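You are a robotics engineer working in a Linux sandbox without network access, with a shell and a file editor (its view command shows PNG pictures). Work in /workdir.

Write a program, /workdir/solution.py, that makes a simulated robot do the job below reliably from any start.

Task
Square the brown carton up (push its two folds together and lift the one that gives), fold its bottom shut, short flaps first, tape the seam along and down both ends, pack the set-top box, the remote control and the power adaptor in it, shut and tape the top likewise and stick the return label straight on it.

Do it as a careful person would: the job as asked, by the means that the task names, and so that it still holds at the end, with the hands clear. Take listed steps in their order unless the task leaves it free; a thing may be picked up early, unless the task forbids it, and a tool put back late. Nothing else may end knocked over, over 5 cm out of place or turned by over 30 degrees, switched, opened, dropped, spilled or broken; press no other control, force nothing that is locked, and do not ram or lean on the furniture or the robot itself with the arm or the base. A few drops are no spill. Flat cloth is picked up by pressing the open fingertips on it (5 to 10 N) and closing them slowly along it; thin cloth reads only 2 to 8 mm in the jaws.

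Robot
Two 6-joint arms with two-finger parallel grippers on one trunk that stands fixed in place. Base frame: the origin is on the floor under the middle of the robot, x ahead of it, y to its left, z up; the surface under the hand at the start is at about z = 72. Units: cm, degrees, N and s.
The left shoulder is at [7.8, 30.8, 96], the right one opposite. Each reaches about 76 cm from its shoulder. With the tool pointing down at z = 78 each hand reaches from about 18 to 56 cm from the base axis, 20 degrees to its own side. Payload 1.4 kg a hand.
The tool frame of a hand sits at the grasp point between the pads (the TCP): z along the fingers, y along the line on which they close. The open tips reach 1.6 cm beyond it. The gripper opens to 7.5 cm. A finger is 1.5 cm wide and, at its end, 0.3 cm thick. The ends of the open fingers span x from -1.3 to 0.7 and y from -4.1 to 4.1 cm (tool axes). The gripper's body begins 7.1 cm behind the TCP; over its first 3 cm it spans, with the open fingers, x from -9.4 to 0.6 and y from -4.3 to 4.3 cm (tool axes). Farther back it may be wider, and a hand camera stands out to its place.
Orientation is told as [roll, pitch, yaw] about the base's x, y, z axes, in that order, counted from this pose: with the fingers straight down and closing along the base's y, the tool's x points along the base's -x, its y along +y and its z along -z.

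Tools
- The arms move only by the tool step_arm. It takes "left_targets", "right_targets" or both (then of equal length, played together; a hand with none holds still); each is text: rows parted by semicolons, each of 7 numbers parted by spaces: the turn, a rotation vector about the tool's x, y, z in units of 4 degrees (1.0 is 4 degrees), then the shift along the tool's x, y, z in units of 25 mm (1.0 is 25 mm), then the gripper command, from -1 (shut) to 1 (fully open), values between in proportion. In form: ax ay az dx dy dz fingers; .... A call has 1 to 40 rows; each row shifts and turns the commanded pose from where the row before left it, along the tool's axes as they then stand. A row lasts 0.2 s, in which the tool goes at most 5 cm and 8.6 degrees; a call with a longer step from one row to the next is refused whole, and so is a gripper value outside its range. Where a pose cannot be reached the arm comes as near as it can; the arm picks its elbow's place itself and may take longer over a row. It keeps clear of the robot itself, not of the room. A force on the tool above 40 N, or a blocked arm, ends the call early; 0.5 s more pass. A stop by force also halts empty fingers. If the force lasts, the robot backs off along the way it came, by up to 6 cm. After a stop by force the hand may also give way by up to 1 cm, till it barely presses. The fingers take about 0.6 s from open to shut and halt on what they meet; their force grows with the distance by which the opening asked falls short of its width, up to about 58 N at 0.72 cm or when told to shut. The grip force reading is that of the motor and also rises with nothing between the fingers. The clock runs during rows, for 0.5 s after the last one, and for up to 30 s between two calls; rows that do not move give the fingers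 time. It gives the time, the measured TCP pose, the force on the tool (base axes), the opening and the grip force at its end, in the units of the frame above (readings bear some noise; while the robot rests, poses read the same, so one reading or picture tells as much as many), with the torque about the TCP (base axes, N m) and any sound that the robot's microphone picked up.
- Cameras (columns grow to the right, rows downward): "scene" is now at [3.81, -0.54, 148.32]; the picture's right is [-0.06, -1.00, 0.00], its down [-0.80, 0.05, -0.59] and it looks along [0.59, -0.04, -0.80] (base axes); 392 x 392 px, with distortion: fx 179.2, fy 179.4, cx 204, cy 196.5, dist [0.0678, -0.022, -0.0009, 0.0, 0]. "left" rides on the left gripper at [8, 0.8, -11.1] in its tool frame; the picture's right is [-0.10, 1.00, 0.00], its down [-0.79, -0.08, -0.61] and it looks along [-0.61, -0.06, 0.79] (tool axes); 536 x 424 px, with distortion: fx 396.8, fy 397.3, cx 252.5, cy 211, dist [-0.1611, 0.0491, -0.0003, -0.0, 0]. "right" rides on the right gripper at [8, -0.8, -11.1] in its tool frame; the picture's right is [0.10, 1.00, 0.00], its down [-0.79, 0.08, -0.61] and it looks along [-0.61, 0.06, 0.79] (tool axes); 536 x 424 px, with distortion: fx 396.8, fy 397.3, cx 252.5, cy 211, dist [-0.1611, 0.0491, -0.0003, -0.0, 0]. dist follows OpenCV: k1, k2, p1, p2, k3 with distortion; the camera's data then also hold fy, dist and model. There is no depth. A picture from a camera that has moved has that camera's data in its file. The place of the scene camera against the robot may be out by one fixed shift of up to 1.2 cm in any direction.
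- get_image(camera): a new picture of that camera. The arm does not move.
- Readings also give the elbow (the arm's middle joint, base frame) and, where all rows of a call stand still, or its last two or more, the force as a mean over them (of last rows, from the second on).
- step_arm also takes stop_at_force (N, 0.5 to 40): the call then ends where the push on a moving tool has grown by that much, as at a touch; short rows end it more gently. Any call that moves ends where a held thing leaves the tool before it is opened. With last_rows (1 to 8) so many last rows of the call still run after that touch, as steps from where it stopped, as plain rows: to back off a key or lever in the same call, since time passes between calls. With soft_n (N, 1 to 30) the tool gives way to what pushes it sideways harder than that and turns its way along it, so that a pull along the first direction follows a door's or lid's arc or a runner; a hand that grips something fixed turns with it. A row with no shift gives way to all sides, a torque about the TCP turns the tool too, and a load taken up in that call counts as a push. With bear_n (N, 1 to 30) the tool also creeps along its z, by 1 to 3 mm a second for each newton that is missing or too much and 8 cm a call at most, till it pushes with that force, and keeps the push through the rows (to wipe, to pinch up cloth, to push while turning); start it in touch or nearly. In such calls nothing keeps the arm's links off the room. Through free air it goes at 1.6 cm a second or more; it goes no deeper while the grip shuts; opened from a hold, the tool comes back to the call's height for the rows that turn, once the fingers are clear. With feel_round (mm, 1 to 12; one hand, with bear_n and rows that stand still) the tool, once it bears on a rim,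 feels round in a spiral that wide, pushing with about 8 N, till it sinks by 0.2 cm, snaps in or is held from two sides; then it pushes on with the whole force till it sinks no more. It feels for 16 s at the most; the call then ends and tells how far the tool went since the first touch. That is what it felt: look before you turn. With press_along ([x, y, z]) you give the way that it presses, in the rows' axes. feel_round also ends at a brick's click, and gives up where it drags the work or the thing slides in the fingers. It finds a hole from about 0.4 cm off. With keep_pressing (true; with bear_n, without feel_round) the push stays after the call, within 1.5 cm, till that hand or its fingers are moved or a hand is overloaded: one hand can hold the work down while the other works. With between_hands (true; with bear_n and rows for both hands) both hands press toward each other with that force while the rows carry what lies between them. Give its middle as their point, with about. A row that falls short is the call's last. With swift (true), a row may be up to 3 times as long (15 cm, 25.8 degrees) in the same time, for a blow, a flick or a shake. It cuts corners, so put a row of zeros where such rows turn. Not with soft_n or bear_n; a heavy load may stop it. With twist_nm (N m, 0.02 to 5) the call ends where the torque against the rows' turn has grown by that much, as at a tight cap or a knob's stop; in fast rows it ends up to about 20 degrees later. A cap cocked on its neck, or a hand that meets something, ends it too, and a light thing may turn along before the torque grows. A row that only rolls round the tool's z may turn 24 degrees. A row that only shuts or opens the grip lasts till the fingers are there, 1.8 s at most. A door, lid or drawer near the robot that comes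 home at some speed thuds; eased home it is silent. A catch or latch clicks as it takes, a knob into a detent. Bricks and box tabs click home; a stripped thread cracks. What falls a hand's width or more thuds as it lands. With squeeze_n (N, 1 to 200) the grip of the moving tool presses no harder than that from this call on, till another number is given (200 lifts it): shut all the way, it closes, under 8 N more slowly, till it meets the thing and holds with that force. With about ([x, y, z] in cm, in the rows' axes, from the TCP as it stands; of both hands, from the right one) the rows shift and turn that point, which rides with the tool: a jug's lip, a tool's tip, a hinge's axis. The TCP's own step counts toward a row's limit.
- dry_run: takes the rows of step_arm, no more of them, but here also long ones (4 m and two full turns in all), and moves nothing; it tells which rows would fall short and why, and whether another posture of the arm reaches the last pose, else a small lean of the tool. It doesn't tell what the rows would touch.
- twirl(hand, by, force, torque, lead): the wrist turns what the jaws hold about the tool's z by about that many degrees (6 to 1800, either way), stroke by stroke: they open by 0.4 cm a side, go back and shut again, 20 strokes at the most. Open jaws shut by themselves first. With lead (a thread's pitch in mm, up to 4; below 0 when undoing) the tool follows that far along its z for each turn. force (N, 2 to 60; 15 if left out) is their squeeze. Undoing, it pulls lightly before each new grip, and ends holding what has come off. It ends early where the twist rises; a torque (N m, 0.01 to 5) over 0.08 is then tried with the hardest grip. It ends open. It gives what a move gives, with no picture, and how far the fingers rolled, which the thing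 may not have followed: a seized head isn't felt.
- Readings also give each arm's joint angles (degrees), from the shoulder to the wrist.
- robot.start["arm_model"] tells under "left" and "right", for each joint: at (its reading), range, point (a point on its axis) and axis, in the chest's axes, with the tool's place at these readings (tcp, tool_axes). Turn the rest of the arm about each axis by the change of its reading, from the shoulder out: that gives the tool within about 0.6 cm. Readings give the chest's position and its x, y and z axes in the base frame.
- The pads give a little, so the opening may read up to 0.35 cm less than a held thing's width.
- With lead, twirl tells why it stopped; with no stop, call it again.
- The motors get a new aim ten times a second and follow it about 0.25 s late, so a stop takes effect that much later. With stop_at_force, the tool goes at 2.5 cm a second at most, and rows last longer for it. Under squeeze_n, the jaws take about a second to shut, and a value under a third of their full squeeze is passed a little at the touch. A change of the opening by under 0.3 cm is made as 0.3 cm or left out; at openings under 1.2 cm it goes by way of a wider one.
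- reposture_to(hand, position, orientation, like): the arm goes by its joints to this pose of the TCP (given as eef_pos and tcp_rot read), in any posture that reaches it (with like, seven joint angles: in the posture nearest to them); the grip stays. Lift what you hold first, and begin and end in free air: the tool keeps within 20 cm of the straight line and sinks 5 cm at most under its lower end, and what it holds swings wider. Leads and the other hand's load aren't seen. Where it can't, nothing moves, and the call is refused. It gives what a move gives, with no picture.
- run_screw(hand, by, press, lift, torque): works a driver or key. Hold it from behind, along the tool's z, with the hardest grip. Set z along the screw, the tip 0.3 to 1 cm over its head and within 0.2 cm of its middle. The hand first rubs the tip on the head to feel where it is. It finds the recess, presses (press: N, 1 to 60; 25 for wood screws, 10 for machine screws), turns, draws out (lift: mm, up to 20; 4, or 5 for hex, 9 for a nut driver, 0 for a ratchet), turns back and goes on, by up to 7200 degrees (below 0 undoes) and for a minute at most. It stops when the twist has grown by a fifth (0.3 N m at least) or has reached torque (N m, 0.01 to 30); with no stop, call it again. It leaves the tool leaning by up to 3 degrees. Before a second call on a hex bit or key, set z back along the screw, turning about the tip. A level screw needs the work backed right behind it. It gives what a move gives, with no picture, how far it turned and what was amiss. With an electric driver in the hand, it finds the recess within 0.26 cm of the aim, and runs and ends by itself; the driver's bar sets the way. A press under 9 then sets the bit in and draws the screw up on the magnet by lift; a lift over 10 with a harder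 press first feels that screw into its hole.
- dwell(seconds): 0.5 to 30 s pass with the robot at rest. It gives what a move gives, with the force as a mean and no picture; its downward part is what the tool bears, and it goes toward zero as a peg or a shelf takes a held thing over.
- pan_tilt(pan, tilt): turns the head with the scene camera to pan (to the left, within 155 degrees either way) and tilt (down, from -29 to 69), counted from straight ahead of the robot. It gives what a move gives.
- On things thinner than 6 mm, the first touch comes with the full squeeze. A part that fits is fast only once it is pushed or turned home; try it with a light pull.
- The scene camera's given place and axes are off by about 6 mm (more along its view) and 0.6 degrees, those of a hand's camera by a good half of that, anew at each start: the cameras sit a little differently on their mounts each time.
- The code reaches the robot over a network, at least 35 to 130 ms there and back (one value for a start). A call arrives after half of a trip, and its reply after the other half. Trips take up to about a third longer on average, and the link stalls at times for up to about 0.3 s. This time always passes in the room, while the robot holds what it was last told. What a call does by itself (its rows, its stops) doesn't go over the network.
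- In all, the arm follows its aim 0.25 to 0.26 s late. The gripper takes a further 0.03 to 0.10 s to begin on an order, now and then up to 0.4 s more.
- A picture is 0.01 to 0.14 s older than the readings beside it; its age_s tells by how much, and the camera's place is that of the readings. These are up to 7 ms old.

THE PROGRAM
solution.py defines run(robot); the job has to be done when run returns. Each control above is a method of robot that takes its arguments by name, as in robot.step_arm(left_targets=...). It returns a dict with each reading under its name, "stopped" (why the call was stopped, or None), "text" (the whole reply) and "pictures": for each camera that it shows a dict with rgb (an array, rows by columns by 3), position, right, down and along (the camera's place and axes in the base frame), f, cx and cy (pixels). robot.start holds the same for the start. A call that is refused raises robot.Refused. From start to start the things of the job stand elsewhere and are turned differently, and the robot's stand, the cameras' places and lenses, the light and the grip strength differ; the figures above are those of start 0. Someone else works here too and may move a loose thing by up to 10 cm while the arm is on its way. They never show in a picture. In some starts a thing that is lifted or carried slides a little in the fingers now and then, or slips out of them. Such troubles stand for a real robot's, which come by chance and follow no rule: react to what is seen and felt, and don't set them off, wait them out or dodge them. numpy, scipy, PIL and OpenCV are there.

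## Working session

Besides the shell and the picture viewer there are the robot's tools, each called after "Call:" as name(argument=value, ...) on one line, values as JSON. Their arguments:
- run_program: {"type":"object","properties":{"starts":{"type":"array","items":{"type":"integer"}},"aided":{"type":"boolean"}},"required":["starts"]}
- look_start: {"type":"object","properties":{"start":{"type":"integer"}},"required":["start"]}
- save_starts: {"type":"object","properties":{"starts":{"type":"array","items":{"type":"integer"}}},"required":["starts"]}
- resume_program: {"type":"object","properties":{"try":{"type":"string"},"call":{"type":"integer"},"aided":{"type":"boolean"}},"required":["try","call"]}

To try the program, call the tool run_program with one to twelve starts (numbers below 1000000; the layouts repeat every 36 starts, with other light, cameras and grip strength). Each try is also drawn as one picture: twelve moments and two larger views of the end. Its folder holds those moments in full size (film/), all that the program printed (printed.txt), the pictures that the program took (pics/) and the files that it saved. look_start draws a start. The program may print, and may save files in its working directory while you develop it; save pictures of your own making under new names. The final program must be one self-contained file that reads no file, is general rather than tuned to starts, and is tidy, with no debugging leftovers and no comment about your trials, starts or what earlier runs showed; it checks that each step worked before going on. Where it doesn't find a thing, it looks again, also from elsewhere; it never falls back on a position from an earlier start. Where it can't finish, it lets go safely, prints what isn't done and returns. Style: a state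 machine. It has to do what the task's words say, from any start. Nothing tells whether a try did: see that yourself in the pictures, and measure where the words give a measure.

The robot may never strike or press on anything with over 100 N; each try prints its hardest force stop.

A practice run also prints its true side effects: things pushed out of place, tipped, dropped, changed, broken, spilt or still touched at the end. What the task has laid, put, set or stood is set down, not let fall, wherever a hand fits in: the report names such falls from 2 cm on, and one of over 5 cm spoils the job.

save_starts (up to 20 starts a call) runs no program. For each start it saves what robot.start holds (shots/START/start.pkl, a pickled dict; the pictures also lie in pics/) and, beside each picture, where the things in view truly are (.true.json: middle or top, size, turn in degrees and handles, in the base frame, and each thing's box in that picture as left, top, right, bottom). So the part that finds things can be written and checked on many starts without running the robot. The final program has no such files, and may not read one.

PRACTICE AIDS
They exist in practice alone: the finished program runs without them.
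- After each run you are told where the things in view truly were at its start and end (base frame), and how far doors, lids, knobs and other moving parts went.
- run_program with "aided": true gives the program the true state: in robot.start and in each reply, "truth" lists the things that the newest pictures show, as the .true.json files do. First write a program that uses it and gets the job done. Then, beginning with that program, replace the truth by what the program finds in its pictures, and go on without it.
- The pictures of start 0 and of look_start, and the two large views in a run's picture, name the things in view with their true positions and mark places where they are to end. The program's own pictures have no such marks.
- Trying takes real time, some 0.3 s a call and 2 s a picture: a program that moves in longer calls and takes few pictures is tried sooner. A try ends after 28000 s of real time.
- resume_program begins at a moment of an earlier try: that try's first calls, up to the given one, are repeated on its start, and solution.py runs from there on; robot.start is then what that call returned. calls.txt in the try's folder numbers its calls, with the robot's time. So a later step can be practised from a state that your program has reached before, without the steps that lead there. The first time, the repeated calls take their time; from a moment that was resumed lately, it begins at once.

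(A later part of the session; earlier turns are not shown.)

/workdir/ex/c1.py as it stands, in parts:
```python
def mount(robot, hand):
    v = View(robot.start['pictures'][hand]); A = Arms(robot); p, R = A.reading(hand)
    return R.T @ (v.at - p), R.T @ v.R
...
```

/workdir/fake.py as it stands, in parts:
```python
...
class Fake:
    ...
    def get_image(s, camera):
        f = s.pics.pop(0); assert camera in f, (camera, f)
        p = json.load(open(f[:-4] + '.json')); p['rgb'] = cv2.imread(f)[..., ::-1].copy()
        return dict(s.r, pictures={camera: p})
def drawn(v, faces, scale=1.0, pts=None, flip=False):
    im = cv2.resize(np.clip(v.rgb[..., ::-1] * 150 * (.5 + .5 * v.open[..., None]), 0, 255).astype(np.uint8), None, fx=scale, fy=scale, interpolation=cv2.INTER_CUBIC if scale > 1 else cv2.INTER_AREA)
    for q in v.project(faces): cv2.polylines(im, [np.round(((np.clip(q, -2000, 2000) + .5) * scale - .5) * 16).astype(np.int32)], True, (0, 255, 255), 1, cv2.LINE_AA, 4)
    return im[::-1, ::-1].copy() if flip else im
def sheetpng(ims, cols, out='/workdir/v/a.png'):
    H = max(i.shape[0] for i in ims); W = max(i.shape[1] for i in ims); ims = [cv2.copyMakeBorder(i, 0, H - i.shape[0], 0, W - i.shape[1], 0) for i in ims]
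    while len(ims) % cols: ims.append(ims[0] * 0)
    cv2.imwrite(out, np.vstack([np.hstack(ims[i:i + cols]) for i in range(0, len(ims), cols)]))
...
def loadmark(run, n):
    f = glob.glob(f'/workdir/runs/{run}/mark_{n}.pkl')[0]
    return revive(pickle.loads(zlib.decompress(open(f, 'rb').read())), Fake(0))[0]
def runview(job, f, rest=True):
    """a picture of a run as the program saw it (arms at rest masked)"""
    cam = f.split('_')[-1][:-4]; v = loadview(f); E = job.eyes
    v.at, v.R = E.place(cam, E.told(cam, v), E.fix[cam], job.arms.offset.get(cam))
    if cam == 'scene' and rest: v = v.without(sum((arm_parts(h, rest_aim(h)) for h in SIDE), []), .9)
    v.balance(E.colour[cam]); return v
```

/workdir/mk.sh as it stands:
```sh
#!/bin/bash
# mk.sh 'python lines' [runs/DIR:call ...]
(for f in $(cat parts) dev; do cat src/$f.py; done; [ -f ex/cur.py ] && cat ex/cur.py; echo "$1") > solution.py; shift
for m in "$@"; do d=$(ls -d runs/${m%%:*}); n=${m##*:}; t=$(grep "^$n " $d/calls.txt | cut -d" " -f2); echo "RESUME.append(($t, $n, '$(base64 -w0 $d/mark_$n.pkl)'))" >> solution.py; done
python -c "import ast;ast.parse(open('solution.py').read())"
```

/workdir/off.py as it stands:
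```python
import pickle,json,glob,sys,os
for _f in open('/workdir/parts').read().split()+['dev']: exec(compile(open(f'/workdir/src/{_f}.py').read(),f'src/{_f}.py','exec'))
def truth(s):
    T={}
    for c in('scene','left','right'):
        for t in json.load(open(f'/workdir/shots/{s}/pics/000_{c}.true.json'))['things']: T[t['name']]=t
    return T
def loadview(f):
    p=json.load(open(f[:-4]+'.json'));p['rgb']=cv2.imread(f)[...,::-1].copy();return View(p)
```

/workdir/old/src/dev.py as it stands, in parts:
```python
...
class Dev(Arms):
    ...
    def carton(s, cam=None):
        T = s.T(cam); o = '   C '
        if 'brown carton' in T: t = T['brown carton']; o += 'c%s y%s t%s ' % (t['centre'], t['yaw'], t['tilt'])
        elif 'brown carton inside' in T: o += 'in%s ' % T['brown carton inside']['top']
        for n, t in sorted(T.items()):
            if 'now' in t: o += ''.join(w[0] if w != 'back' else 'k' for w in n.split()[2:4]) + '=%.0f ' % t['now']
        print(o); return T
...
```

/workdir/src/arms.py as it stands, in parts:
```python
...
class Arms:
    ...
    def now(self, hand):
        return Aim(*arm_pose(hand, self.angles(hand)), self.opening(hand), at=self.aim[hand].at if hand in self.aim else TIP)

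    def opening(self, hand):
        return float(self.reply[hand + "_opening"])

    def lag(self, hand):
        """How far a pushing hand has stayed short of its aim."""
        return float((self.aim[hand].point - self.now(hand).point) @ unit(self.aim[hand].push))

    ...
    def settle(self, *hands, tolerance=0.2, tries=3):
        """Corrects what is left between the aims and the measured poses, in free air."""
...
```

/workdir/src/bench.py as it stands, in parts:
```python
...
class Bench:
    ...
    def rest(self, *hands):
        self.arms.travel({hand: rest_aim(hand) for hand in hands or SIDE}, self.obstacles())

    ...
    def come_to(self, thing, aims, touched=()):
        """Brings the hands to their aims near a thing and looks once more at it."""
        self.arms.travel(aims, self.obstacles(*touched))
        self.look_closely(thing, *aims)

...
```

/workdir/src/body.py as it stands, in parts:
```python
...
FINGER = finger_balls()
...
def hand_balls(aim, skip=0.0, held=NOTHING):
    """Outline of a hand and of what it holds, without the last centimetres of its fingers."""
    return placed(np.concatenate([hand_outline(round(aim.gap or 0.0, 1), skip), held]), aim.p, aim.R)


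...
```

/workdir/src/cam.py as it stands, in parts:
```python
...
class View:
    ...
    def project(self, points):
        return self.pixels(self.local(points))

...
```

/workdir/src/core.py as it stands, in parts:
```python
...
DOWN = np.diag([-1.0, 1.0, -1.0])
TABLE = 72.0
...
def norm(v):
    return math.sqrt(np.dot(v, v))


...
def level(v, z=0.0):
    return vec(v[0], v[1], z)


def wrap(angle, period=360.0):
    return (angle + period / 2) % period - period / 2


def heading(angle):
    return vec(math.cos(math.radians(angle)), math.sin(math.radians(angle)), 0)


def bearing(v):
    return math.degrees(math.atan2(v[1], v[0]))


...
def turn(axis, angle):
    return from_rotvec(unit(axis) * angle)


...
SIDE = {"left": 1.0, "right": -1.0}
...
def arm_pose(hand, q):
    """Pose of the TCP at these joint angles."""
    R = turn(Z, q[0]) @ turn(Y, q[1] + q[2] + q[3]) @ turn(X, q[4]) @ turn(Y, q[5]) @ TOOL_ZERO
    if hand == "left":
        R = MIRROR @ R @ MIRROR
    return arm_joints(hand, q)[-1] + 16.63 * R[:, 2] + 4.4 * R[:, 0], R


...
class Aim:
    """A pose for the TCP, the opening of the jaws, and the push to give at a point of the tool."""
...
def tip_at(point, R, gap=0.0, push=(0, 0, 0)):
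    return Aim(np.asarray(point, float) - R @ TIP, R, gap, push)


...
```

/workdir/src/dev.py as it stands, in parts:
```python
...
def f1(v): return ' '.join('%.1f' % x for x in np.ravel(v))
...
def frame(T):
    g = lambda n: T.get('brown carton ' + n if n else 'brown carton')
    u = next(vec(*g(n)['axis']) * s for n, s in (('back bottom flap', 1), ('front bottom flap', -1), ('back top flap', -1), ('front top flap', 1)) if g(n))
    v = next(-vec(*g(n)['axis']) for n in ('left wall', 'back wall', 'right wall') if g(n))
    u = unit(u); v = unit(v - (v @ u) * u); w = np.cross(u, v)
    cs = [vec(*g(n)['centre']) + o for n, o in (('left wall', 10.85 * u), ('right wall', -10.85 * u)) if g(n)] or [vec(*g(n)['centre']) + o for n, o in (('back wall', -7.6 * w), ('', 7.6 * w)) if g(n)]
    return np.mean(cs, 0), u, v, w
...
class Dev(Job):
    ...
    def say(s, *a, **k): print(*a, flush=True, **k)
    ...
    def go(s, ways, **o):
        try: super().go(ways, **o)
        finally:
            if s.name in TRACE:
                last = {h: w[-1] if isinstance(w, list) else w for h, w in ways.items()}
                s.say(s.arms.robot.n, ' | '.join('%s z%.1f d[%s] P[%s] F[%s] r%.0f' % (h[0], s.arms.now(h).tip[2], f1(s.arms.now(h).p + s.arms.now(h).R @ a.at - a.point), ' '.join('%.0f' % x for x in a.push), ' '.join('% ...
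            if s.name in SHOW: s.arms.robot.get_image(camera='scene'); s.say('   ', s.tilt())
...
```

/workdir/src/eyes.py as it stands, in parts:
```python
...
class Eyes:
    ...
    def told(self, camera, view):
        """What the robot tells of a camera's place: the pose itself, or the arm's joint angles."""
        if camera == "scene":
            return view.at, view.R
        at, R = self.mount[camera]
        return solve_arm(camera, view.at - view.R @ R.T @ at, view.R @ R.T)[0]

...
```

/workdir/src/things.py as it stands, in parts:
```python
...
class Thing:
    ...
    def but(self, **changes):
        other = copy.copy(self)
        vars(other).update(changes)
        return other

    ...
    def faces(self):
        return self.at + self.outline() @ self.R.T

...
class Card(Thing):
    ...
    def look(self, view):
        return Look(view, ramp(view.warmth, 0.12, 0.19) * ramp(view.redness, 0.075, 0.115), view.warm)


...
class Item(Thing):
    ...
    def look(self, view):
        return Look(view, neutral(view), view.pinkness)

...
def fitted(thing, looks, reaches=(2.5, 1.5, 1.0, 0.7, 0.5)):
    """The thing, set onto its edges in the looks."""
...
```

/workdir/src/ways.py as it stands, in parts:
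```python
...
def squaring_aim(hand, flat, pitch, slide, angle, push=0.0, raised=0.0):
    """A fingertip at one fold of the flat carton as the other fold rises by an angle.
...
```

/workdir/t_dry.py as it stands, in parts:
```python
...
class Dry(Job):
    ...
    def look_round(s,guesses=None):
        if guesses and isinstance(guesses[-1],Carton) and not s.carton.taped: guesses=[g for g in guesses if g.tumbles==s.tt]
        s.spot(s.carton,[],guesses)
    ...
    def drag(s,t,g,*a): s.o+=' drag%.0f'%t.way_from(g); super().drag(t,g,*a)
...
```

```bash
cd /workdir && head -c 3300 runs/008_start24/printed.txt; echo ------; head -c 2500 runs/010_start32/printed.txt; ls old/ex old/src; grep -l "fold" ex/e*.py
```

```text
t4.5 left cmd [42.98  8.31 98.71] err [-0.28  0.14  0.04] rot [0.66 0.48 0.55] F [-1.6, -0.9, 1.4] open 7.5 ff 0.0 mg 34
t4.5 right cmd [ 40. -15.  90.] err [-0.47 -0.23  0.23] rot [0.1 0.4 0.2] F [-5.5, -2.4, -0.8] open 0.0 ff 43.8 mg 21
(array([ 39.53, -15.23,  90.23]), array([[-1.  , -0.  , -0.01],
       [-0.  ,  1.  ,  0.  ],
       [ 0.01,  0.  , -1.  ]]))
t8.2 right cmd [ 43. -15.  90.] err [-0.1  -0.18  0.08] rot [ 0.1 -0.3 -0.6] F [-6.3, -3.8, -1.4] open 0.0 ff 43.7 mg 20
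(array([ 42.9 , -15.18,  90.08]), array([[-0.01, -1.  ,  0.01],
       [-1.  ,  0.01,  0.  ],
       [-0.  , -0.01, -1.  ]]))
t12.3 left cmd [48.7   5.42 86.31] err [0.09 0.04 0.44] rot [-0.4 -0.6 -0.3] F [-10.0, 3.0, -0.4] open 0.0 ff 44.4 mg 26
t12.3 right cmd [ 48.7  -37.8   86.39] err [-0.06 -0.09  0.3 ] rot [-0.5 -0.6  0.2] F [-9.9, 4.4, -2.3] open 0.0 ff 43.9 mg -1
t13.9 left cmd [48.7   5.42 75.31] err [ 0.48 -0.01  0.91] rot [-0.4 -0.8 -0.1] F [-0.7, 0.6, 1.6] open 0.0 ff 44.6 mg 34
t13.9 right cmd [ 48.7  -37.8   75.39] err [ 0.57 -0.25  0.88] rot [-0.8  -1.1   0.09] F [0.1, -0.4, 0.8] open 0.0 ff 44.7 mg 15
t15.0 left cmd [48.7   5.42 74.31] err [ 0.42 -0.01  0.88] rot [-0.4 -0.7 -0.1] F [0.2, 0.4, 2.1] open 0.0 ff 44.2 mg 34
t15.0 right cmd [ 48.7  -37.8   74.39] err [ 0.38 -0.21  0.74] rot [-0.7 -0.8 -0. ] F [-2.8, 0.3, 2.8] open 0.0 ff 44.1 mg 15
t16.0 left cmd [48.7   5.42 73.31] err [ 0.38 -0.07  0.89] rot [-0.4 -0.8 -0.2] F [0.5, 0.1, 1.2] open 0.0 ff 43.9 mg 34
t16.0 right cmd [ 48.7  -37.8   73.39] err [ 0.44 -0.09  1.65] rot [-0.4 -0.9 -0. ] F [-3.0, 1.2, 4.4] open 0.0 ff 44.4 mg 15
t17.0 left cmd [48.7   5.42 72.81] err [0.34 0.   0.81] rot [-0.4 -0.7 -0.1] F [0.0, 0.6, 1.0] open 0.0 ff 44.5 mg 34
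t17.0 right cmd [ 48.7  -37.8   72.89] err [0.38 0.14 1.99] rot [ 0.5 -0.9 -0.2] F [-5.9, 2.4, 5.9] open 0.0 ff 44.3 mg 15
t17.9 left cmd [48.7   5.42 72.31] err [ 0.35 -0.03  1.06] rot [-0.5 -0.8 -0.1] F [-1.9, 0.7, 3.7] open 0.0 ff 44.6 mg 34
t17.9 right cmd [ 48.7  -37.8   72.39] err [0.3  0.56 2.2 ] rot [ 1.7  -0.6  -0.19] F [-6.5, 3.0, 5.9] open 0.0 ff 44.5 mg 15
t18.9 left cmd [48.7   5.42 71.81] err [ 0.35 -0.04  1.54] rot [-0.6 -0.8 -0.1] F [-4.4, 2.4, 5.2] open 0.0 ff 44.1 mg 34
t18.9 right cmd [ 48.7  -37.8   71.89] err [0.32 0.55 2.69] rot [ 1.7  -0.6  -0.29] F [-9.3, 2.8, 8.2] open 0.0 ff 44.3 mg 15
t19.9 left cmd [48.7   5.42 72.91] err [ 0.34 -0.07  0.49] rot [-0.6 -0.8 -0.1] F [0.7, -0.5, 2.0] open 0.0 ff 44.7 mg 34
t19.9 right cmd [ 48.7  -37.8   72.99] err [0.28 0.56 1.63] rot [ 1.7  -0.6  -0.29] F [-0.1, -0.1, 5.0] open 0.0 ff 43.9 mg 15
   CARTON c[49.0, -8.7, 72.2] y-90.0 t0 in[44.8, -8.7, 79.8] kb=0 kt=0 kw=178 fb=0 ft=0 lb=0 lt=0 lw=2 
t21.6 left cmd [48.7   3.52 73.11] err [0.15 0.21 0.46] rot [-0.3 -0.5 -0.1] F [-6.4, 2.2, 3.1] open 0.0 ff 44.4 mg 31
t21.6 right cmd [ 48.7  -35.8   73.19] err [0.24 0.13 0.7 ] rot [ 1.4  -0.6  -0.39] F [4.7, -1.9, 1.1] open 0.0 ff 44.4 mg 19
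   CARTON c[49.0, -8.7, 72.2] y-90.0 t0 in[44.8, -8.7, 79.8] kb=0 kt=0 kw=178 fb=0 ft=0 lb=0 lt=0 lw=2 
t22.6 right cmd [ 48.7  -34.8   73.19] err [ 0.31 -0.56  0.64] rot [ 0.5 -0.6 -0.9] F [6.4, -5.1, 2.5] open 0.0 ff 44.5 mg 22
   CARTON c[49.0, -8.7, 72.2] y-90.0 t0 in[44.8, -8.7, 79.8] kb=0 kt=0 kw=178 fb=0 ft=0 lb=0 lt=0 lw=2 
t23.6 right cmd [ 48.7  -3------
variant 35 5 1.0
  1 L 8.1 72.8 -35.1 8.8 10.6 | R -29.2 71.9 5.8 -1.2 0.9 (2.0, 0)
  2.5 L 7.8 72.8 -35.0 11.4 12.2 | R -29.0 73.2 6.1 -4.5 -1.6 (2.0, 2)
  4 L 7.7 72.8 -34.6 15.4 16.5 | R -28.9 73.2 6.3 -6.7 -1.3 (2.0, 2)
  5.5 L 7.6 72.7 -34.4 20.8 18.9 | R -28.8 73.2 6.5 -11.2 0.0 (2.0, 2)
  7 L 7.1 72.7 -33.8 19.2 19.4 | R -29.1 73.1 5.9 -15.2 0.2 (2.0, 2)
  8.5 L 7.0 72.7 -33.6 25.4 21.2 | R -29.1 73.0 5.8 -19.1 1.4 (6.0, 0)
variant 35 5 3.0
  1 L 8.4 72.8 -34.9 11.1 11.7 | R -29.1 71.9 5.5 -0.9 1.6 (2.0, 0)
  2.5 L 8.1 72.8 -34.8 13.3 13.6 | R -28.5 75.2 6.8 -2.9 -2.0 (2.0, 5)
  4 L 8.0 72.8 -34.6 15.9 14.6 | R -28.4 75.3 6.9 -5.2 -0.7 (2.0, 5)
  5.5 L 8.0 72.7 -33.8 19.5 18.0 | R -28.3 75.3 7.0 -10.2 -1.6 (2.0, 5)
  7 L 7.9 72.7 -33.0 23.8 20.3 | R -28.2 75.2 7.2 -13.6 0.2 (2.0, 5)
  8.5 L 7.4 72.7 -33.0 24.4 22.7 | R -28.6 75.0 6.4 -17.3 1.9 (2.0, 5)
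variant 15 5 2
  1 L 8.2 72.4 -14.0 4.1 6.9 | R -28.7 72.0 6.0 -0.7 2.3 (2.0, 0)
  2.5 L 8.1 72.3 -13.6 8.4 6.5 | R -28.5 74.1 6.3 -4.5 -2.1 (2.0, 3)
  4 L 8.0 72.3 -13.4 10.3 8.7 | R -28.4 74.1 6.5 -7.4 -0.4 (2.0, 3)
  5.5 L 8.0 72.3 -12.6 12.1 10.3 | R -28.3 74.1 6.6 -11.9 0.2 (2.0, 3)
  7 L 7.9 72.3 -11.5 12.4 10.4 | R -28.2 74.1 6.7 -14.1 1.0 (2.0, 3)
  8.5 L 7.8 72.3 -10.8 16.2 11.7 | R -28.1 74.0 6.9 -16.3 1.2 (2.0, 3)
variant 35 35 2
STOP stopped in row 5 (left hand): the force on the tool passed its limit at 40 N (the readings are from after the stop); the commanded pose is now the measured one []
  1 L 9.0 72.8 -34.8 1.2 2.5 | R -28.2 72.7 37.3 0.3 0.7 (2.0, 1)
STOP stopped in row 4 (right hand): the force on the tool passed its limit at 40 N (the readings are from after the stop); the commanded pose is now the measured one []
variant 35 -5 2
  1 L 10.0 72.7 -35.3 10.3 11.3 | R -28.2 71.9 -4.9 -3.0 4.4 (2.0, 0)
  2.5 L 9.8 72.7 -34.3 12.7 14.0 | R -27.0 74.3 -3.2 -1.8 -4.3 (2.0, 3)
  4 L 9.8 72.7 -34.0 17.4 16.6 | R -26.8 74.4 -3.0 -5.9 -1.6 (2.0, 4)
  5.5 L 9.7 72.7 -33.3 22.3 20.6 | R -26.8 74.4 -2.9 -9.5 -1.2 (2.0, 4)
  7 L 9.6 72.7 -32.2 23.6 22.5 | R -26.7 74.4 -2.8 -14.0 -0.6 (2.0, 4)
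  8.5 L 8.9 72.7 -32.0 25.7 23.3 | R -27.0 74.4 -3.9 -17.8 2.2 (11.2, 0)
   C c[39.4, -1.7, 72.2] y-92.0 t0 kb=0 kt=0 kw=178 fb=0 ft=0 lb=0 lt=0 lw=2 
old/ex:
e1.py
e2.py
e3.py
e4.py
e5.py
e6.py
e7.py
e8.py
e9.py
g1.py
g2.py
g3.py
k1.py
k2.py
l1.py
lib.py
t1.py
t2.py
t3.py
t4.py
t5.py

old/src:
arms.py
body.py
cam.py
core.py
dev.py
```

```bash
cd /workdir && tail -c 1500 runs/010_start32/printed.txt | cut -c1-150; echo -----; cut -c1-150 runs/012_start32/printed.txt; echo ----;  cut -c1-150 runs/013_start32/printed.txt | head -16; grep -n "variant" -B3 -A14 runs/012_start32/solution.py | tail -30 | cut -c1-190
```

```text
72.7 -33.0 23.8 20.3 | R -28.2 75.2 7.2 -13.6 0.2 (2.0, 5)
  8.5 L 7.4 72.7 -33.0 24.4 22.7 | R -28.6 75.0 6.4 -17.3 1.9 (2.0, 5)
variant 15 5 2
  1 L 8.2 72.4 -14.0 4.1 6.9 | R -28.7 72.0 6.0 -0.7 2.3 (2.0, 0)
  2.5 L 8.1 72.3 -13.6 8.4 6.5 | R -28.5 74.1 6.3 -4.5 -2.1 (2.0, 3)
  4 L 8.0 72.3 -13.4 10.3 8.7 | R -28.4 74.1 6.5 -7.4 -0.4 (2.0, 3)
  5.5 L 8.0 72.3 -12.6 12.1 10.3 | R -28.3 74.1 6.6 -11.9 0.2 (2.0, 3)
  7 L 7.9 72.3 -11.5 12.4 10.4 | R -28.2 74.1 6.7 -14.1 1.0 (2.0, 3)
  8.5 L 7.8 72.3 -10.8 16.2 11.7 | R -28.1 74.0 6.9 -16.3 1.2 (2.0, 3)
variant 35 35 2
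STOP stopped in row 5 (left hand): the force on the tool passed its limit at 40 N (the readings are from after the stop); the commanded pose is now th
  1 L 9.0 72.8 -34.8 1.2 2.5 | R -28.2 72.7 37.3 0.3 0.7 (2.0, 1)
STOP stopped in row 4 (right hand): the force on the tool passed its limit at 40 N (the readings are from after the stop); the commanded pose is now t
variant 35 -5 2
  1 L 10.0 72.7 -35.3 10.3 11.3 | R -28.2 71.9 -4.9 -3.0 4.4 (2.0, 0)
  2.5 L 9.8 72.7 -34.3 12.7 14.0 | R -27.0 74.3 -3.2 -1.8 -4.3 (2.0, 3)
  4 L 9.8 72.7 -34.0 17.4 16.6 | R -26.8 74.4 -3.0 -5.9 -1.6 (2.0, 4)
  5.5 L 9.7 72.7 -33.3 22.3 20.6 | R -26.8 74.4 -2.9 -9.5 -1.2 (2.0, 4)
  7 L 9.6 72.7 -32.2 23.6 22.5 | R -26.7 74.4 -2.8 -14.0 -0.6 (2.0, 4)
  8.5 L 8.9 72.7 -32.0 25.7 23.3 | R -27.0 74.4 -3.9 -17.8 2.2 (11.2, 0)
   C c[39.4, -1.7, 72.2] y-92.0 t0 kb=0 kt=0 kw=178 fb=0 ft=0 lb=0 lt=0 lw=2 
-----
   C c[39.0, -3.7, 72.2] y-90.0 t0 kb=0 kt=0 kw=178 fb=0 ft=0 lb=0 lt=0 lw=2 
t2 L tip[39.0 9.4 78.0] e[0.0 0.1 -0.0] r[0.3 0.1 -0.1] F[0.0 0.3 2.4] o0.00 m54
t2 R tip[38.9 -31.8 78.1] e[-0.1 -0.1 0.1] r[-0.4 0.2 -0.2] F[0.4 0.5 2.8] o0.00 m46
t2 L tip[39.0 9.4 78.0] e[0.0 0.1 -0.0] r[0.3 0.1 -0.1] F[0.0 0.3 2.4] o0.00 m54
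t2 R tip[38.9 -31.8 78.1] e[-0.1 -0.1 0.1] r[-0.4 0.2 -0.2] F[0.4 0.5 2.8] o0.00 m46
t4 L tip[38.5 9.6 72.7] e[-0.5 0.3 0.4] r[0.1 1.1 -0.0] F[-4.4 2.4 8.8] o0.00 m54
t4 R tip[38.4 -31.9 71.9] e[-0.6 -0.2 -0.3] r[-0.1 0.5 0.1] F[-0.2 0.9 4.8] o0.00 m57
t6 L tip[38.8 8.2 72.8] e[-0.2 0.9 0.5] r[0.3 1.8 1.1] F[-2.7 11.9 9.7] o0.00 m55
t6 R tip[38.6 -28.5 72.0] e[-0.4 1.5 -0.2] r[3.9 0.4 -0.1] F[3.6 -4.9 -0.4] o0.00 m57
8 12 38.8 8.1 72.9 -3.9 17.0 9.1 | 38.7 -28.2 74.2 -0.8 -11.9 -1.6   C c[39.1, -2.4, 72.8] y-90.0 t3 kb=0 kt=0 kw=178 fb=0 ft=0 lb=0 lt=0 lw=2 
8 17 38.7 7.9 72.9 -5.2 20.1 9.4 | 38.8 -28.0 74.3 0.4 -14.8 -1.3   C c[39.1, -2.4, 72.8] y-90.0 t3 kb=0 kt=0 kw=178 fb=0 ft=0 lb=0 lt=0 lw=2 
8 20 38.7 7.9 73.0 1.6 21.7 5.9 | 38.9 -27.9 74.4 4.5 -18.6 -1.8   C c[39.2, -2.4, 72.9] y-90.0 t3 kb=0 kt=0 kw=178 fb=0 ft=0 lb=0 lt=0 lw=2 
20 14 38.8 8.0 72.9 -1.6 17.6 9.5 | 39.0 -27.8 77.2 -2.5 -13.6 -1.8   C c[39.2, -2.3, 73.7] y-90.0 t8 kb=0 kt=0 kw=178 fb=0 ft=0 lb=0 lt=0 lw=2 
35 10 38.8 8.1 72.9 -0.3 14.3 8.9 | 38.7 -27.2 80.4 -0.6 -13.3 0.5   C c[39.1, -2.2, 74.6] y-90.0 t13 kb=0 kt=0 kw=178 fb=0 ft=0 lb=0 lt=0 lw=2 
50 8 38.8 8.2 72.8 -1.1 11.9 9.5 | 38.6 -26.4 82.9 -0.5 -14.2 1.8   C c[39.0, -2.0, 75.4] y-90.0 t17 kb=0 kt=0 kw=178 fb=0 ft=0 lb=0 lt=0 lw=2 
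65 6 38.9 8.3 72.8 -1.3 11.2 10.4 | 38.4 -25.8 84.5 3.0 -18.5 3.6   C c[39.0, -1.8, 75.9] y-91.0 t20 kb=0 kt=0 kw=178 fb=0 ft=0 lb=0 lt=0 lw=2 
80 5 38.9 8.4 72.8 0.2 8.8 10.6 | 38.6 -25.4 84.9 -1.9 -24.4 5.6   C c[39.0, -1.7, 76.0] y-90.0 t20 kb=0 kt=0 kw=178 fb=0 ft=0 lb=0 lt=0 lw=2 
95 4 38.9 8.9 72.9 1.5 10.2 11.2 | 38.6 -25.0 84.3 0.4 -29.3 10.6   C c[39.1, -1.4, 75.8] y-91.0 t19 kb=0 kt=0 kw=178 fb=0 ft=0 lb=0 lt=0 lw=2 
110 3 39.7 10.9 72.9 -2.0 20.2 18.5 | 37.8 -23.5 82.2 -1.0 -30.8 9.8   C c[39.4, 0.4, 75.2] y-93.0 t16 kb=0 kt=0 kw=178 fb=0 ft=0 lb=0 lt=0 lw=2 
STOP stopped in row 1 (right hand): the arm was blocked; the commanded pose is now the measured one []
122 3 39.6 11.1 73.0 1.0 2.5 2.8 | 37.2 -24.6 82.3 0.8 0.5 0.6   C c[39.2, -0.2, 72.2] y-94.0 t0 kb=0 kt=0 kw=178 fb=-0 ft=-0 lb=0 lt=0 lw=2 
   C c[39.2, -0.2, 72.2] y-94.0 t0 kb=0 kt=0 kw=178 fb=-0 ft=-0 lb=0 lt=0 lw=2 
   C c[39.2, -0.2, 72.2] y-94.0 t0 kb=0 kt=0 kw=178 fb=-0 ft=-0 lb=0 lt=0 lw=2 
----
variant 0 25 -6.5
  4 L 7.6 72.1 -0.2 6.4 5.9 | R -28.7 72.4 28.3 -2.7 -2.9 (2.0, 0)
STOP stopped in row 3 (left hand): the arm was blocked (hand on something outside); the commanded pose is now the measured one []
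  24 L 8.0 72.2 2.0 0.9 -0.2 | R -29.2 74.8 26.3 -1.6 0.4 (2.0, 0)
variant 35 5 0
  4 L 7.0 75.2 -39.1 8.6 21.2 | R -27.0 72.2 11.0 -1.3 -1.0 (2.0, -1)
  24 L -0.7 76.8 -55.5 1.2 -0.8 | R -17.9 77.9 31.7 -0.6 -0.9 (2.0, -1)
variant 0 15 0
  4 L 12.3 72.7 -2.0 6.8 6.4 | R -24.0 72.4 18.5 -6.4 1.0 (2.0, -1)
  24 L 11.6 72.7 -2.8 22.8 6.2 | R -23.3 75.6 19.3 -23.8 -0.2 (2.0, -1)
variant 12 12 0
  4 L 12.3 73.5 -14.8 7.6 12.9 | R -23.8 72.3 15.0 -5.8 0.8 (2.0, 0)
  24 L 0.3 76.7 -39.8 1.6 1.1 | R -20.7 76.6 20.4 -17.8 0.3 (2.0, 6)
variant 48 0 0
  4 L 15.0 73.4 -54.1 11.2 7.2 | R -20.7 72.7 1.5 -7.7 0.9 (2.0, -1)
  12 L 14.6 73.3 -53.9 15.7 4.9 | R -20.4 75.4 1.9 -12.6 -0.1 (12.3, -1)
```

```bash
cd /workdir && cat > ex/sq.py <<'E'
def _sq(s):
    arms, flat = s.arms, s.carton
    along = heading(flat.yaw); first = True
    for ll, rl, lift in VARIANTS:
        raised = dict.fromkeys(SIDE, 0.0)
        def aim(hand, off=0.0, up=0.0, push=0.0, lf=0.0):
            lean = ll if hand == 'left' else rl
            R = turn(Z, flat.yaw + 90) @ turn(X, -lean * 1) @ DOWN
            tip = flat.at + TABLE * Z + (raised[hand] + up + (0.3 if hand == 'left' else 0.1 + lf)) * Z - SIDE[hand] * ((18.8 if hand == 'left' else 19) + off) * along
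            if hand == 'right': R = turn(Z, flat.yaw + 90) @ turn(X, -lean) @ DOWN
            f = push * along * SIDE[hand] + ((-0.3 * push - 2 * (push > 0)) * Z if hand == 'left' else push * (lf + 0.5) / 37 * Z + 0.5 * (lf > 0) * Z)
            return tip_at(tip, squaring_R(hand, lean), push=f)
        def squaring_R(hand, lean): return turn(Z, flat.yaw + 90) @ turn(X, -lean * (1 if hand == 'left' else RS)) @ DOWN
        both = lambda **k: {h: aim(h, **k) for h in SIDE}
        if first: s.come_to(flat, both(off=1.3, up=5)); along = heading(flat.yaw)
        off = 1.0 if first else 0.5; first = False
        s.go(both(off=off, up=2), speed=2); arms.settle(*SIDE)
        s.go({h: a.but(push=-2.5 * Z) for h, a in both(off=off, up=-0.3).items()}, speed=0.7, hold=1)
        for h, a in both().items(): raised[h] = float(np.clip(arms.now(h).tip[2] - a.tip[2], -0.8, 0.8)) + 0.1 * (h == 'right')
        flat.at = flat.at - off * along
        s.go({'right': [aim('right', 2 * off, 0.3), aim('right', 0, 0.1)]}, speed=0.7)
        s.go(both(push=3), hold=1); s.go(both(push=7), hold=1); out = []
        for push in (8, 11, 14, 17, 20, 23):
            s.go(both(push=push, lf=lift), speed=0.7, hold=1); arms.robot.get_image(camera='scene'); T = arms.robot.T
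            w = 180 - T['brown carton back wall']['now'] if 'brown carton back wall' in T else T['brown carton left wall']['now']
            out.append('%.0f:%.0f' % (-arms.reply['right_force'][1], w))
            if w > 3 or arms.lag('left') + arms.lag('right') < -3: break
        s.say(ll, rl, lift, ' '.join(out), 'zr%.1f zl%.1f' % (arms.now('right').tip[2] - raised['right'], arms.now('left').tip[2] - raised['left']))
        s.go(both(push=3), speed=0.7); s.go([both(off=0.3), 0][0], speed=0.7); s.go(both(off=0.6, up=2))
Dev.square = _sq; _sq.__name__ = 'square'
E
python - <<'E'
from fake import *
j=loadmark('081_start2',77); f=j.carton
for h in SIDE: print(h, f1(squaring_aim(h,f,0,10,0).R[:,2]), f1(squaring_aim(h,f,0,10,0).tip))
E
```

```text
left 0.0 -0.5 -0.9 41.2 -6.1 72.3
right 0.0 -0.3 -0.9 42.3 -43.8 72.1
```

```bash
cd /workdir && cp ex/sq.py ex/cur.py && ./mk.sh "STOP_AT='tumble'; RS=1; VARIANTS=[(30,20,0.7),(37,20,0.7),(44,20,0.7),(51,20,0.7),(37,5,0.7),(44,5,0.7),(37,20,2.0),(44,20,2.0),(37,12,0.0),(44,12,0.0)]" 081_start2:77
```

```text
(no output)
```

Call:
resume_program(try="081_start2", call=77, aided=true)

```text
start 2: the program ran to its end; ended at 256 s after 143 calls; force stops 0; side effects: none; picture: runs/085_start2/film.png
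truly, at the start (base frame, cm): set-top box middle [27.1, 12.0, 73.4], turned 79.0 degrees; brown carton inside top [35.9, -13.5, 79.8], turned -89.0 degrees; remote control middle [44.3, 14.0, 73.0], turned -1.0 degrees; power adaptor middle [38.8, 6.1, 73.5], turned -13.0 degrees; return label middle [58.0, 9.2, 79.5], turned -99.0 degrees; brown carton front bottom flap middle [31.4, -13.6, 72.2], turned to 0.0 degrees (shut 90.0, open 0.0); brown carton left bottom flap middle [31.8, -10.1, 72.8], turned to 0.0 degrees (shut 90.0, open 0.0); brown carton back bottom flap middle [31.7, -28.6, 73.1], turned to 0.0 degrees (shut 90.0, open 0.0); brown carton left wall middle [40.0, -9.9, 72.8], turned to 2.0 degrees (shut 90.0, open 0.0); brown carton back wall middle [40.3, -28.4, 73.1], turned to 178.0 degrees (shut 90.0, open 0.0); brown carton left top flap middle [48.3, -9.8, 72.8], turned to 0.0 degrees (shut 90.0, open 0.0); brown carton front top flap middle [48.7, -13.3, 72.2], turned to 0.0 degrees (shut 90.0, open 0.0); brown carton back top flap middle [48.9, -28.3, 73.1], turned to 0.0 degrees (shut 90.0, open 0.0); blue tape gun middle [44.7, -49.7, 74.9], turned 7.0 degrees
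truly, at the end (base frame, cm): brown carton middle [42.5, -8.0, 72.2], turned -90.0 degrees; set-top box middle [27.1, 12.0, 73.4], turned 79.0 degrees; brown carton inside top [38.3, -8.0, 79.8], turned -90.0 degrees; remote control middle [44.3, 14.0, 73.0], turned -1.0 degrees; power adaptor middle [39.9, 5.4, 73.5], turned 2.0 degrees; return label middle [58.0, 9.2, 79.5], turned -99.0 degrees; brown carton left wall middle [42.5, -4.5, 72.8], turned to 2.0 degrees (shut 90.0, open 0.0); brown carton left bottom flap middle [34.3, -4.5, 72.8], turned to 0.0 degrees (shut 90.0, open 0.0); brown carton right wall middle [42.5, -26.6, 72.4], turned to 2.0 degrees (shut 90.0, open 0.0); brown carton left top flap middle [50.8, -4.5, 72.8], turned to 0.0 degrees (shut 90.0, open 0.0); brown carton front bottom flap middle [33.9, -8.0, 72.2], turned to 0.1 degrees (shut 90.0, open 0.0); brown carton right bottom flap middle [34.2, -26.5, 72.4], turned to -0.0 degrees (shut 90.0, open 0.0); brown carton back wall middle [42.5, -23.0, 73.1], turned to 178.0 degrees (shut 90.0, open 0.0); brown carton front top flap middle [51.2, -8.1, 72.2], turned to 0.0 degrees (shut 90.0, open 0.0); brown carton back top flap middle [51.1, -23.1, 73.1], turned to 0.0 degrees (shut 90.0, open 0.0); brown carton back bottom flap middle [33.8, -23.0, 73.1], turned to 0.0 degrees (shut 90.0, open 0.0)
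truly, parts that move: brown carton front bottom flap turns from 90 (shut) to 0 (open) degrees: 0 at the start, 0 to 0.1 on the way, 0.1 at the end; brown carton left bottom flap turns from 90 (shut) to 0 (open) degrees: 0 at the start, 0 to 0 on the way, 0 at the end; brown carton back bottom flap turns from 90 (shut) to 0 (open) degrees: 0 at the start, 0 to 0 on the way, 0 at the end; brown carton left wall turns from 90 (shut) to 0 (open) degrees: 2 at the start, 2 to 2 on the way, 2 at the end; brown carton back wall turns from 90 (shut) to 0 (open) degrees: 178 at the start, 178 to 178 on the way, 178 at the end; brown carton left top flap turns from 90 (shut) to 0 (open) degrees: 0 at the start, 0 to 0 on the way, 0 at the end; brown carton front top flap turns from 90 (shut) to 0 (open) degrees: 0 at the start, 0 to 0 on the way, 0 at the end; brown carton back top flap turns from 90 (shut) to 0 (open) degrees: 0 at the start, 0 to 0 on the way, 0 at the end
30 20 0.7 9:2 11:2 13:2 16:2 19:2 20:2 zr73.0 zl72.4
37 20 0.7 3:2 zr72.1 zl72.9
44 20 0.7 2:2 zr72.1 zl72.6
51 20 0.7 1:2 zr72.1 zl72.6
37 5 0.7 0:2 zr72.6 zl73.0
44 5 0.7 1:2 zr72.5 zl72.7
37 20 2.0 -0:2 zr73.5 zl72.9
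44 20 2.0 0:2 zr73.8 zl72.6
37 12 0.0 3:2 zr72.1 zl73.0
44 12 0.0 4:2 4:2 zr72.0 zl72.9
77 square: flat e[0.4 -2.8 1.9] w2
Not done: square the carton up, shut and tape its bottom, pack the set-top box, pack the remote control, pack the power adaptor, shut and tape its top, stick the label on, put the tape gun back
```

```bash
cd /workdir && python - <<'E'
s=open('ex/sq.py').read()
s=s.replace("off = 1.0 if first else 0.5; first = False","""off = 1.0
        if not first:
            arms.robot.get_image(camera='scene'); c, u, v, w = frame(arms.robot.T); flat.at = level(c + s.gauge); flat.yaw += wrap(bearing(u) - flat.yaw, 180); along = heading(flat.yaw)
        first = False""")
s=s.replace("'zr%.1f zl%.1f' % (","'raised', f1(list(raised.values())), 'zr%.1f zl%.1f' % (")
open('ex/sq.py','w').write(s)
E
cp ex/sq.py ex/cur.py && ./mk.sh "STOP_AT='tumble'; RS=1; VARIANTS=[(37,20,0.7),(44,20,0.7),(22,20,0.7),(14,20,0.7),(30,5,0.7),(37,5,0.7),(30,20,2.0),(37,20,2.0),(51,10,0.7)]" 081_start2:77
```

```text
(no output)
```

Call:
resume_program(try="081_start2", call=77, aided=true)

```text
start 2: the program ran to its end; ended at 264 s after 160 calls; force stops 0; side effects: rt box on the floor; rt remote on the floor; rt adaptor on the floor; rt carton is still touched; picture: runs/086_start2/film.png
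truly, at the start (base frame, cm): set-top box middle [27.1, 12.0, 73.4], turned 79.0 degrees; brown carton inside top [35.9, -13.5, 79.8], turned -89.0 degrees; remote control middle [44.3, 14.0, 73.0], turned -1.0 degrees; power adaptor middle [38.8, 6.1, 73.5], turned -13.0 degrees; return label middle [58.0, 9.2, 79.5], turned -99.0 degrees; brown carton front bottom flap middle [31.4, -13.6, 72.2], turned to 0.0 degrees (shut 90.0, open 0.0); brown carton left bottom flap middle [31.8, -10.1, 72.8], turned to 0.0 degrees (shut 90.0, open 0.0); brown carton back bottom flap middle [31.7, -28.6, 73.1], turned to 0.0 degrees (shut 90.0, open 0.0); brown carton left wall middle [40.0, -9.9, 72.8], turned to 2.0 degrees (shut 90.0, open 0.0); brown carton back wall middle [40.3, -28.4, 73.1], turned to 178.0 degrees (shut 90.0, open 0.0); brown carton left top flap middle [48.3, -9.8, 72.8], turned to 0.0 degrees (shut 90.0, open 0.0); brown carton front top flap middle [48.7, -13.3, 72.2], turned to 0.0 degrees (shut 90.0, open 0.0); brown carton back top flap middle [48.9, -28.3, 73.1], turned to 0.0 degrees (shut 90.0, open 0.0); blue tape gun middle [44.7, -49.7, 74.9], turned 7.0 degrees
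truly, at the end (base frame, cm): brown carton middle [38.2, 12.1, 73.5], turned -79.0 degrees; brown carton inside top [34.2, 10.7, 81.2], turned -79.0 degrees; power adaptor middle [34.5, 28.5, 1.5], turned -27.0 degrees; return label middle [58.0, 9.2, 79.5], turned -99.0 degrees; brown carton left wall middle [37.6, 15.5, 74.4], turned to 2.0 degrees (shut 90.0, open 0.0); brown carton left bottom flap middle [29.5, 13.9, 74.4], turned to 0.0 degrees (shut 90.0, open 0.0); brown carton left top flap middle [45.6, 17.0, 74.4], turned to 0.0 degrees (shut 90.0, open 0.0); brown carton back wall middle [41.1, -2.7, 73.4], turned to 178.0 degrees (shut 90.0, open 0.0); brown carton back bottom flap middle [32.6, -4.3, 73.4], turned to 0.0 degrees (shut 90.0, open 0.0); brown carton front bottom flap middle [29.7, 10.4, 73.5], turned to 0.1 degrees (shut 90.0, open 0.0); brown carton front top flap middle [46.7, 13.7, 73.5], turned to 0.0 degrees (shut 90.0, open 0.0); brown carton back top flap middle [49.6, -1.0, 73.4], turned to 0.0 degrees (shut 90.0, open 0.0); label feeder middle [61.3, 8.6, 75.7], turned -99.0 degrees; carton leaflet middle [77.1, -31.5, 85.3], turned -92.0 degrees; blue tape gun middle [44.2, -58.7, 74.9], turned 14.0 degrees
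truly, parts that move: brown carton front bottom flap turns from 90 (shut) to 0 (open) degrees: 0 at the start, 0 to 0.1 on the way, 0.1 at the end; brown carton left bottom flap turns from 90 (shut) to 0 (open) degrees: 0 at the start, 0 to 0 on the way, 0 at the end; brown carton back bottom flap turns from 90 (shut) to 0 (open) degrees: 0 at the start, 0 to 0 on the way, 0 at the end; brown carton left wall turns from 90 (shut) to 0 (open) degrees: 2 at the start, 2 to 11.8 on the way, 2 at the end; brown carton back wall turns from 90 (shut) to 0 (open) degrees: 178 at the start, 168.2 to 178 on the way, 178 at the end; brown carton left top flap turns from 90 (shut) to 0 (open) degrees: 0 at the start, 0 to 0 on the way, 0 at the end; brown carton front top flap turns from 90 (shut) to 0 (open) degrees: 0 at the start, 0 to 0 on the way, 0 at the end; brown carton back top flap turns from 90 (shut) to 0 (open) degrees: 0 at the start, 0 to 0 on the way, 0 at the end
37 20 0.7 2:2 raised 0.4 0.1 zr72.1 zl72.9
44 20 0.7 0:2 raised 0.8 0.1 zr72.2 zl72.8
22 20 0.7 1:2 raised 0.6 0.1 zr72.5 zl73.1
14 20 0.7 7:2 10:2 14:2 16:2 18:2 20:2 raised -0.6 0.1 zr73.2 zl72.4
30 5 0.7 1:2 raised 0.6 0.0 zr72.6 zl73.0
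#166 thud; 37 5 0.7 1:2 raised 0.8 0.0 zr73.0 zl72.7
#168 thud; #174 thud; 30 20 2.0 5:2 8:2 10:2 14:2 17:2 20:2 raised -0.6 0.1 zr74.9 zl72.4
37 20 2.0 8:2 10:2 14:2 14:2 15:12 raised -0.6 0.1 zr74.7 zl72.4
51 10 0.7 5:2 9:2 8:2 13:2 16:2 17:2 raised -0.8 0.1 zr73.3 zl71.3
77 square: flat e[-0.1 -0.5 -1.8] w2
Not done: square the carton up, shut and tape its bottom, pack the set-top box, pack the remote control, pack the power adaptor, shut and tape its top, stick the label on, put the tape gun back
```

```bash
cd /workdir && ls runs/086_start2/pics | grep -v json | grep -v scene | tr '\n' ' '; python - <<'E'
from fake import *
j=loadmark('081_start2',77)
ims=[]
for h in SIDE:
    f=sorted(glob.glob('runs/086_start2/pics/*%s.png'%h))[-1]
    v=runview(j,f); at,Rm=j.eyes.mount[h]
    q=j.eyes.told(h,loadview(f)); a=Aim(*arm_pose(h,q+j.arms.offset[h]),0)
    im=drawn(v,j.carton.faces(),1)
    for p in v.project(hand_balls(a)[:2*len(FINGER),:3]): cv2.circle(im,tuple(np.round(p).astype(int)),2,(0,0,255),-1)
    ims.append(im[::-1,::-1].copy()); print(h,f,f1(a.tip),f1(j.eyes.fix[h]))
    fl=fitted(j.carton,[j.carton.look(v)]); print(f1(fl.at-j.carton.at), fl.yaw-j.carton.yaw)
sheetpng(ims,2)
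E
```

```text
101_left.png 102_right.png left runs/086_start2/pics/101_left.png 41.2 -4.8 77.2 -0.2 -0.2 0.2 -0.3 -0.2 -0.1
-0.2 0.3 0.0 -0.2510498922667068
right runs/086_start2/pics/102_right.png 42.4 -45.1 76.9 0.0 -0.0 -0.2 -0.2 0.1 0.0
0.1 -0.4 0.0 0.08649568113531814
```

View /workdir/v/a.png

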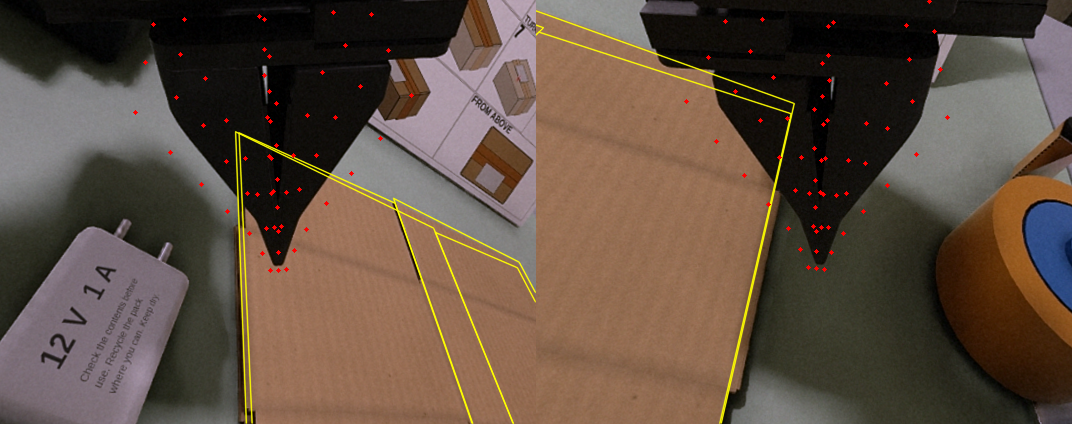

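```bash
cd /workdir && python - <<'E'
s=open('ex/sq.py').read()
s=s.replace("for ll, rl, lift in VARIANTS:","home = flat.but()\n    for ll, gap, rl, lift in VARIANTS:")
s=s.replace("off = 1.0\n","off = 1.7\n")
s=s.replace("; along = heading(flat.yaw)\n        first = False","""; along = heading(flat.yaw)
            if norm(flat.at - home.at) > 3:
                s.rest(); s.drag(flat, home.but(at=home.at + 2 * along), {'left': -11 * X, 'right': 11 * X}, 6); s.rest(); s.look_round(); along = heading(flat.yaw); s.come_to(flat, both(off=1.7, up=5))
        first = False""")
s=s.replace("return tip_at(tip, squaring_R(hand, lean), push=f)","g = gap * (hand == 'left'); return tip_at(tip + g / 2 * (math.sin(math.radians(lean)) * Z - math.cos(math.radians(lean)) * along), squaring_R(hand, lean), g, push=f)")
s=s.replace("s.say(ll, rl, lift,","s.say(ll, gap, '%.2f' % arms.opening('left'), rl, lift,")
s=s.replace("(8, 11, 14, 17, 20, 23)","(7, 9.5, 12, 14.5, 17, 20, 23)").replace("s.go(both(push=7), hold=1)","s.go(both(push=6), hold=1)")
open('ex/sq.py','w').write(s)
E
cp ex/sq.py ex/cur.py && ./mk.sh "STOP_AT='tumble'; RS=1; VARIANTS=[(30,0,20,1.2),(30,0.4,20,1.2),(30,0.7,20,1.2),(30,1.0,20,1.2),(38,0,20,1.2),(38,0.4,20,1.2),(45,0,20,1.2),(22,0.7,20,1.2),(30,0.5,8,1.2),(30,0.5,20,2.5)]" 081_start2:77
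```

```text
(no output)
```

Call:
resume_program(try="081_start2", call=77, aided=true)

```text
start 2: the program ran to its end; ended at 490 s after 321 calls; force stops 0; side effects: none; picture: runs/087_start2/film.png
truly, at the start (base frame, cm): set-top box middle [27.1, 12.0, 73.4], turned 79.0 degrees; brown carton inside top [35.9, -13.5, 79.8], turned -89.0 degrees; remote control middle [44.3, 14.0, 73.0], turned -1.0 degrees; power adaptor middle [38.8, 6.1, 73.5], turned -13.0 degrees; return label middle [58.0, 9.2, 79.5], turned -99.0 degrees; brown carton front bottom flap middle [31.4, -13.6, 72.2], turned to 0.0 degrees (shut 90.0, open 0.0); brown carton left bottom flap middle [31.8, -10.1, 72.8], turned to 0.0 degrees (shut 90.0, open 0.0); brown carton back bottom flap middle [31.7, -28.6, 73.1], turned to 0.0 degrees (shut 90.0, open 0.0); brown carton left wall middle [40.0, -9.9, 72.8], turned to 2.0 degrees (shut 90.0, open 0.0); brown carton back wall middle [40.3, -28.4, 73.1], turned to 178.0 degrees (shut 90.0, open 0.0); brown carton left top flap middle [48.3, -9.8, 72.8], turned to 0.0 degrees (shut 90.0, open 0.0); brown carton front top flap middle [48.7, -13.3, 72.2], turned to 0.0 degrees (shut 90.0, open 0.0); brown carton back top flap middle [48.9, -28.3, 73.1], turned to 0.0 degrees (shut 90.0, open 0.0); blue tape gun middle [44.7, -49.7, 74.9], turned 7.0 degrees
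truly, at the end (base frame, cm): brown carton middle [44.0, -14.9, 72.2], turned -89.0 degrees; set-top box middle [27.1, 12.0, 73.4], turned 79.0 degrees; brown carton inside top [39.8, -15.0, 79.8], turned -89.0 degrees; remote control middle [44.3, 14.0, 73.0], turned -1.0 degrees; power adaptor middle [39.3, 2.1, 73.5], turned -1.0 degrees; brown carton left wall middle [43.9, -11.4, 72.8], turned to 2.0 degrees (shut 90.0, open 0.0); brown carton left bottom flap middle [35.7, -11.5, 72.8], turned to 0.0 degrees (shut 90.0, open 0.0); brown carton back wall middle [44.3, -29.9, 73.1], turned to 178.0 degrees (shut 90.0, open 0.0); brown carton left top flap middle [52.2, -11.2, 72.8], turned to 0.0 degrees (shut 90.0, open 0.0); brown carton back bottom flap middle [35.7, -30.0, 73.1], turned to 0.0 degrees (shut 90.0, open 0.0); brown carton front bottom flap middle [35.4, -15.0, 72.2], turned to 0.1 degrees (shut 90.0, open 0.0); brown carton back top flap middle [52.9, -29.7, 73.1], turned to 0.0 degrees (shut 90.0, open 0.0); brown carton front top flap middle [52.6, -14.7, 72.2], turned to 0.0 degrees (shut 90.0, open 0.0); blue tape gun middle [44.2, -58.7, 74.9], turned 14.0 degrees; label feeder middle [61.3, 8.7, 75.7], turned -99.0 degrees; carton leaflet middle [77.1, -31.5, 85.3], turned -92.0 degrees
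truly, parts that move: brown carton front bottom flap turns from 90 (shut) to 0 (open) degrees: 0 at the start, 0 to 0.1 on the way, 0.1 at the end; brown carton left bottom flap turns from 90 (shut) to 0 (open) degrees: 0 at the start, 0 to 0 on the way, 0 at the end; brown carton back bottom flap turns from 90 (shut) to 0 (open) degrees: 0 at the start, 0 to 0 on the way, 0 at the end; brown carton left wall turns from 90 (shut) to 0 (open) degrees: 2 at the start, 2 to 7.2 on the way, 2 at the end; brown carton back wall turns from 90 (shut) to 0 (open) degrees: 178 at the start, 172.8 to 178 on the way, 178 at the end; brown carton left top flap turns from 90 (shut) to 0 (open) degrees: 0 at the start, 0 to 0 on the way, 0 at the end; brown carton front top flap turns from 90 (shut) to 0 (open) degrees: 0 at the start, 0 to 0 on the way, 0 at the end; brown carton back top flap turns from 90 (shut) to 0 (open) degrees: 0 at the start, 0 to 0 on the way, 0 at the end
30 0 0.00 20 1.2 1:2 raised 0.4 0.1 zr72.5 zl72.9
30 0.4 0.53 20 1.2 6:2 9:2 10:2 12:2 15:2 16:2 19:2 raised -0.1 0.2 zr73.5 zl72.6
30 0.7 0.42 20 1.2 7:2 8:2 11:2 14:2 16:2 17:2 20:2 raised -0.5 0.1 zr73.5 zl72.6
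30 1.0 1.08 20 1.2 5:2 8:2 11:2 12:2 14:6 raised -0.5 0.1 zr73.1 zl72.9
38 0 0.00 20 1.2 6:2 9:2 12:2 13:2 14:2 17:2 21:2 raised -0.4 0.1 zr73.6 zl72.4
38 0.4 0.24 20 1.2 6:2 7:2 10:2 13:2 14:2 18:2 20:7 raised -0.4 0.2 zr73.4 zl72.6
45 0 0.00 20 1.2 6:2 10:2 10:2 13:2 14:2 18:2 20:2 raised -0.4 0.2 zr73.9 zl72.4
22 0.7 0.45 20 1.2 6:2 8:2 11:2 12:2 14:2 17:2 19:2 raised -0.5 0.2 zr73.6 zl72.6
30 0.5 0.42 8 1.2 6:2 8:2 10:2 12:2 14:2 17:2 19:2 raised -0.4 0.1 zr73.7 zl72.6
30 0.5 0.45 20 2.5 6:2 8:2 10:2 11:2 15:2 16:2 19:2 raised -0.5 0.2 zr75.1 zl72.6
77 square: flat e[-0.2 -0.5 -0.9] w2
Not done: square the carton up, shut and tape its bottom, pack the set-top box, pack the remote control, pack the power adaptor, shut and tape its top, stick the label on, put the tape gun back
```

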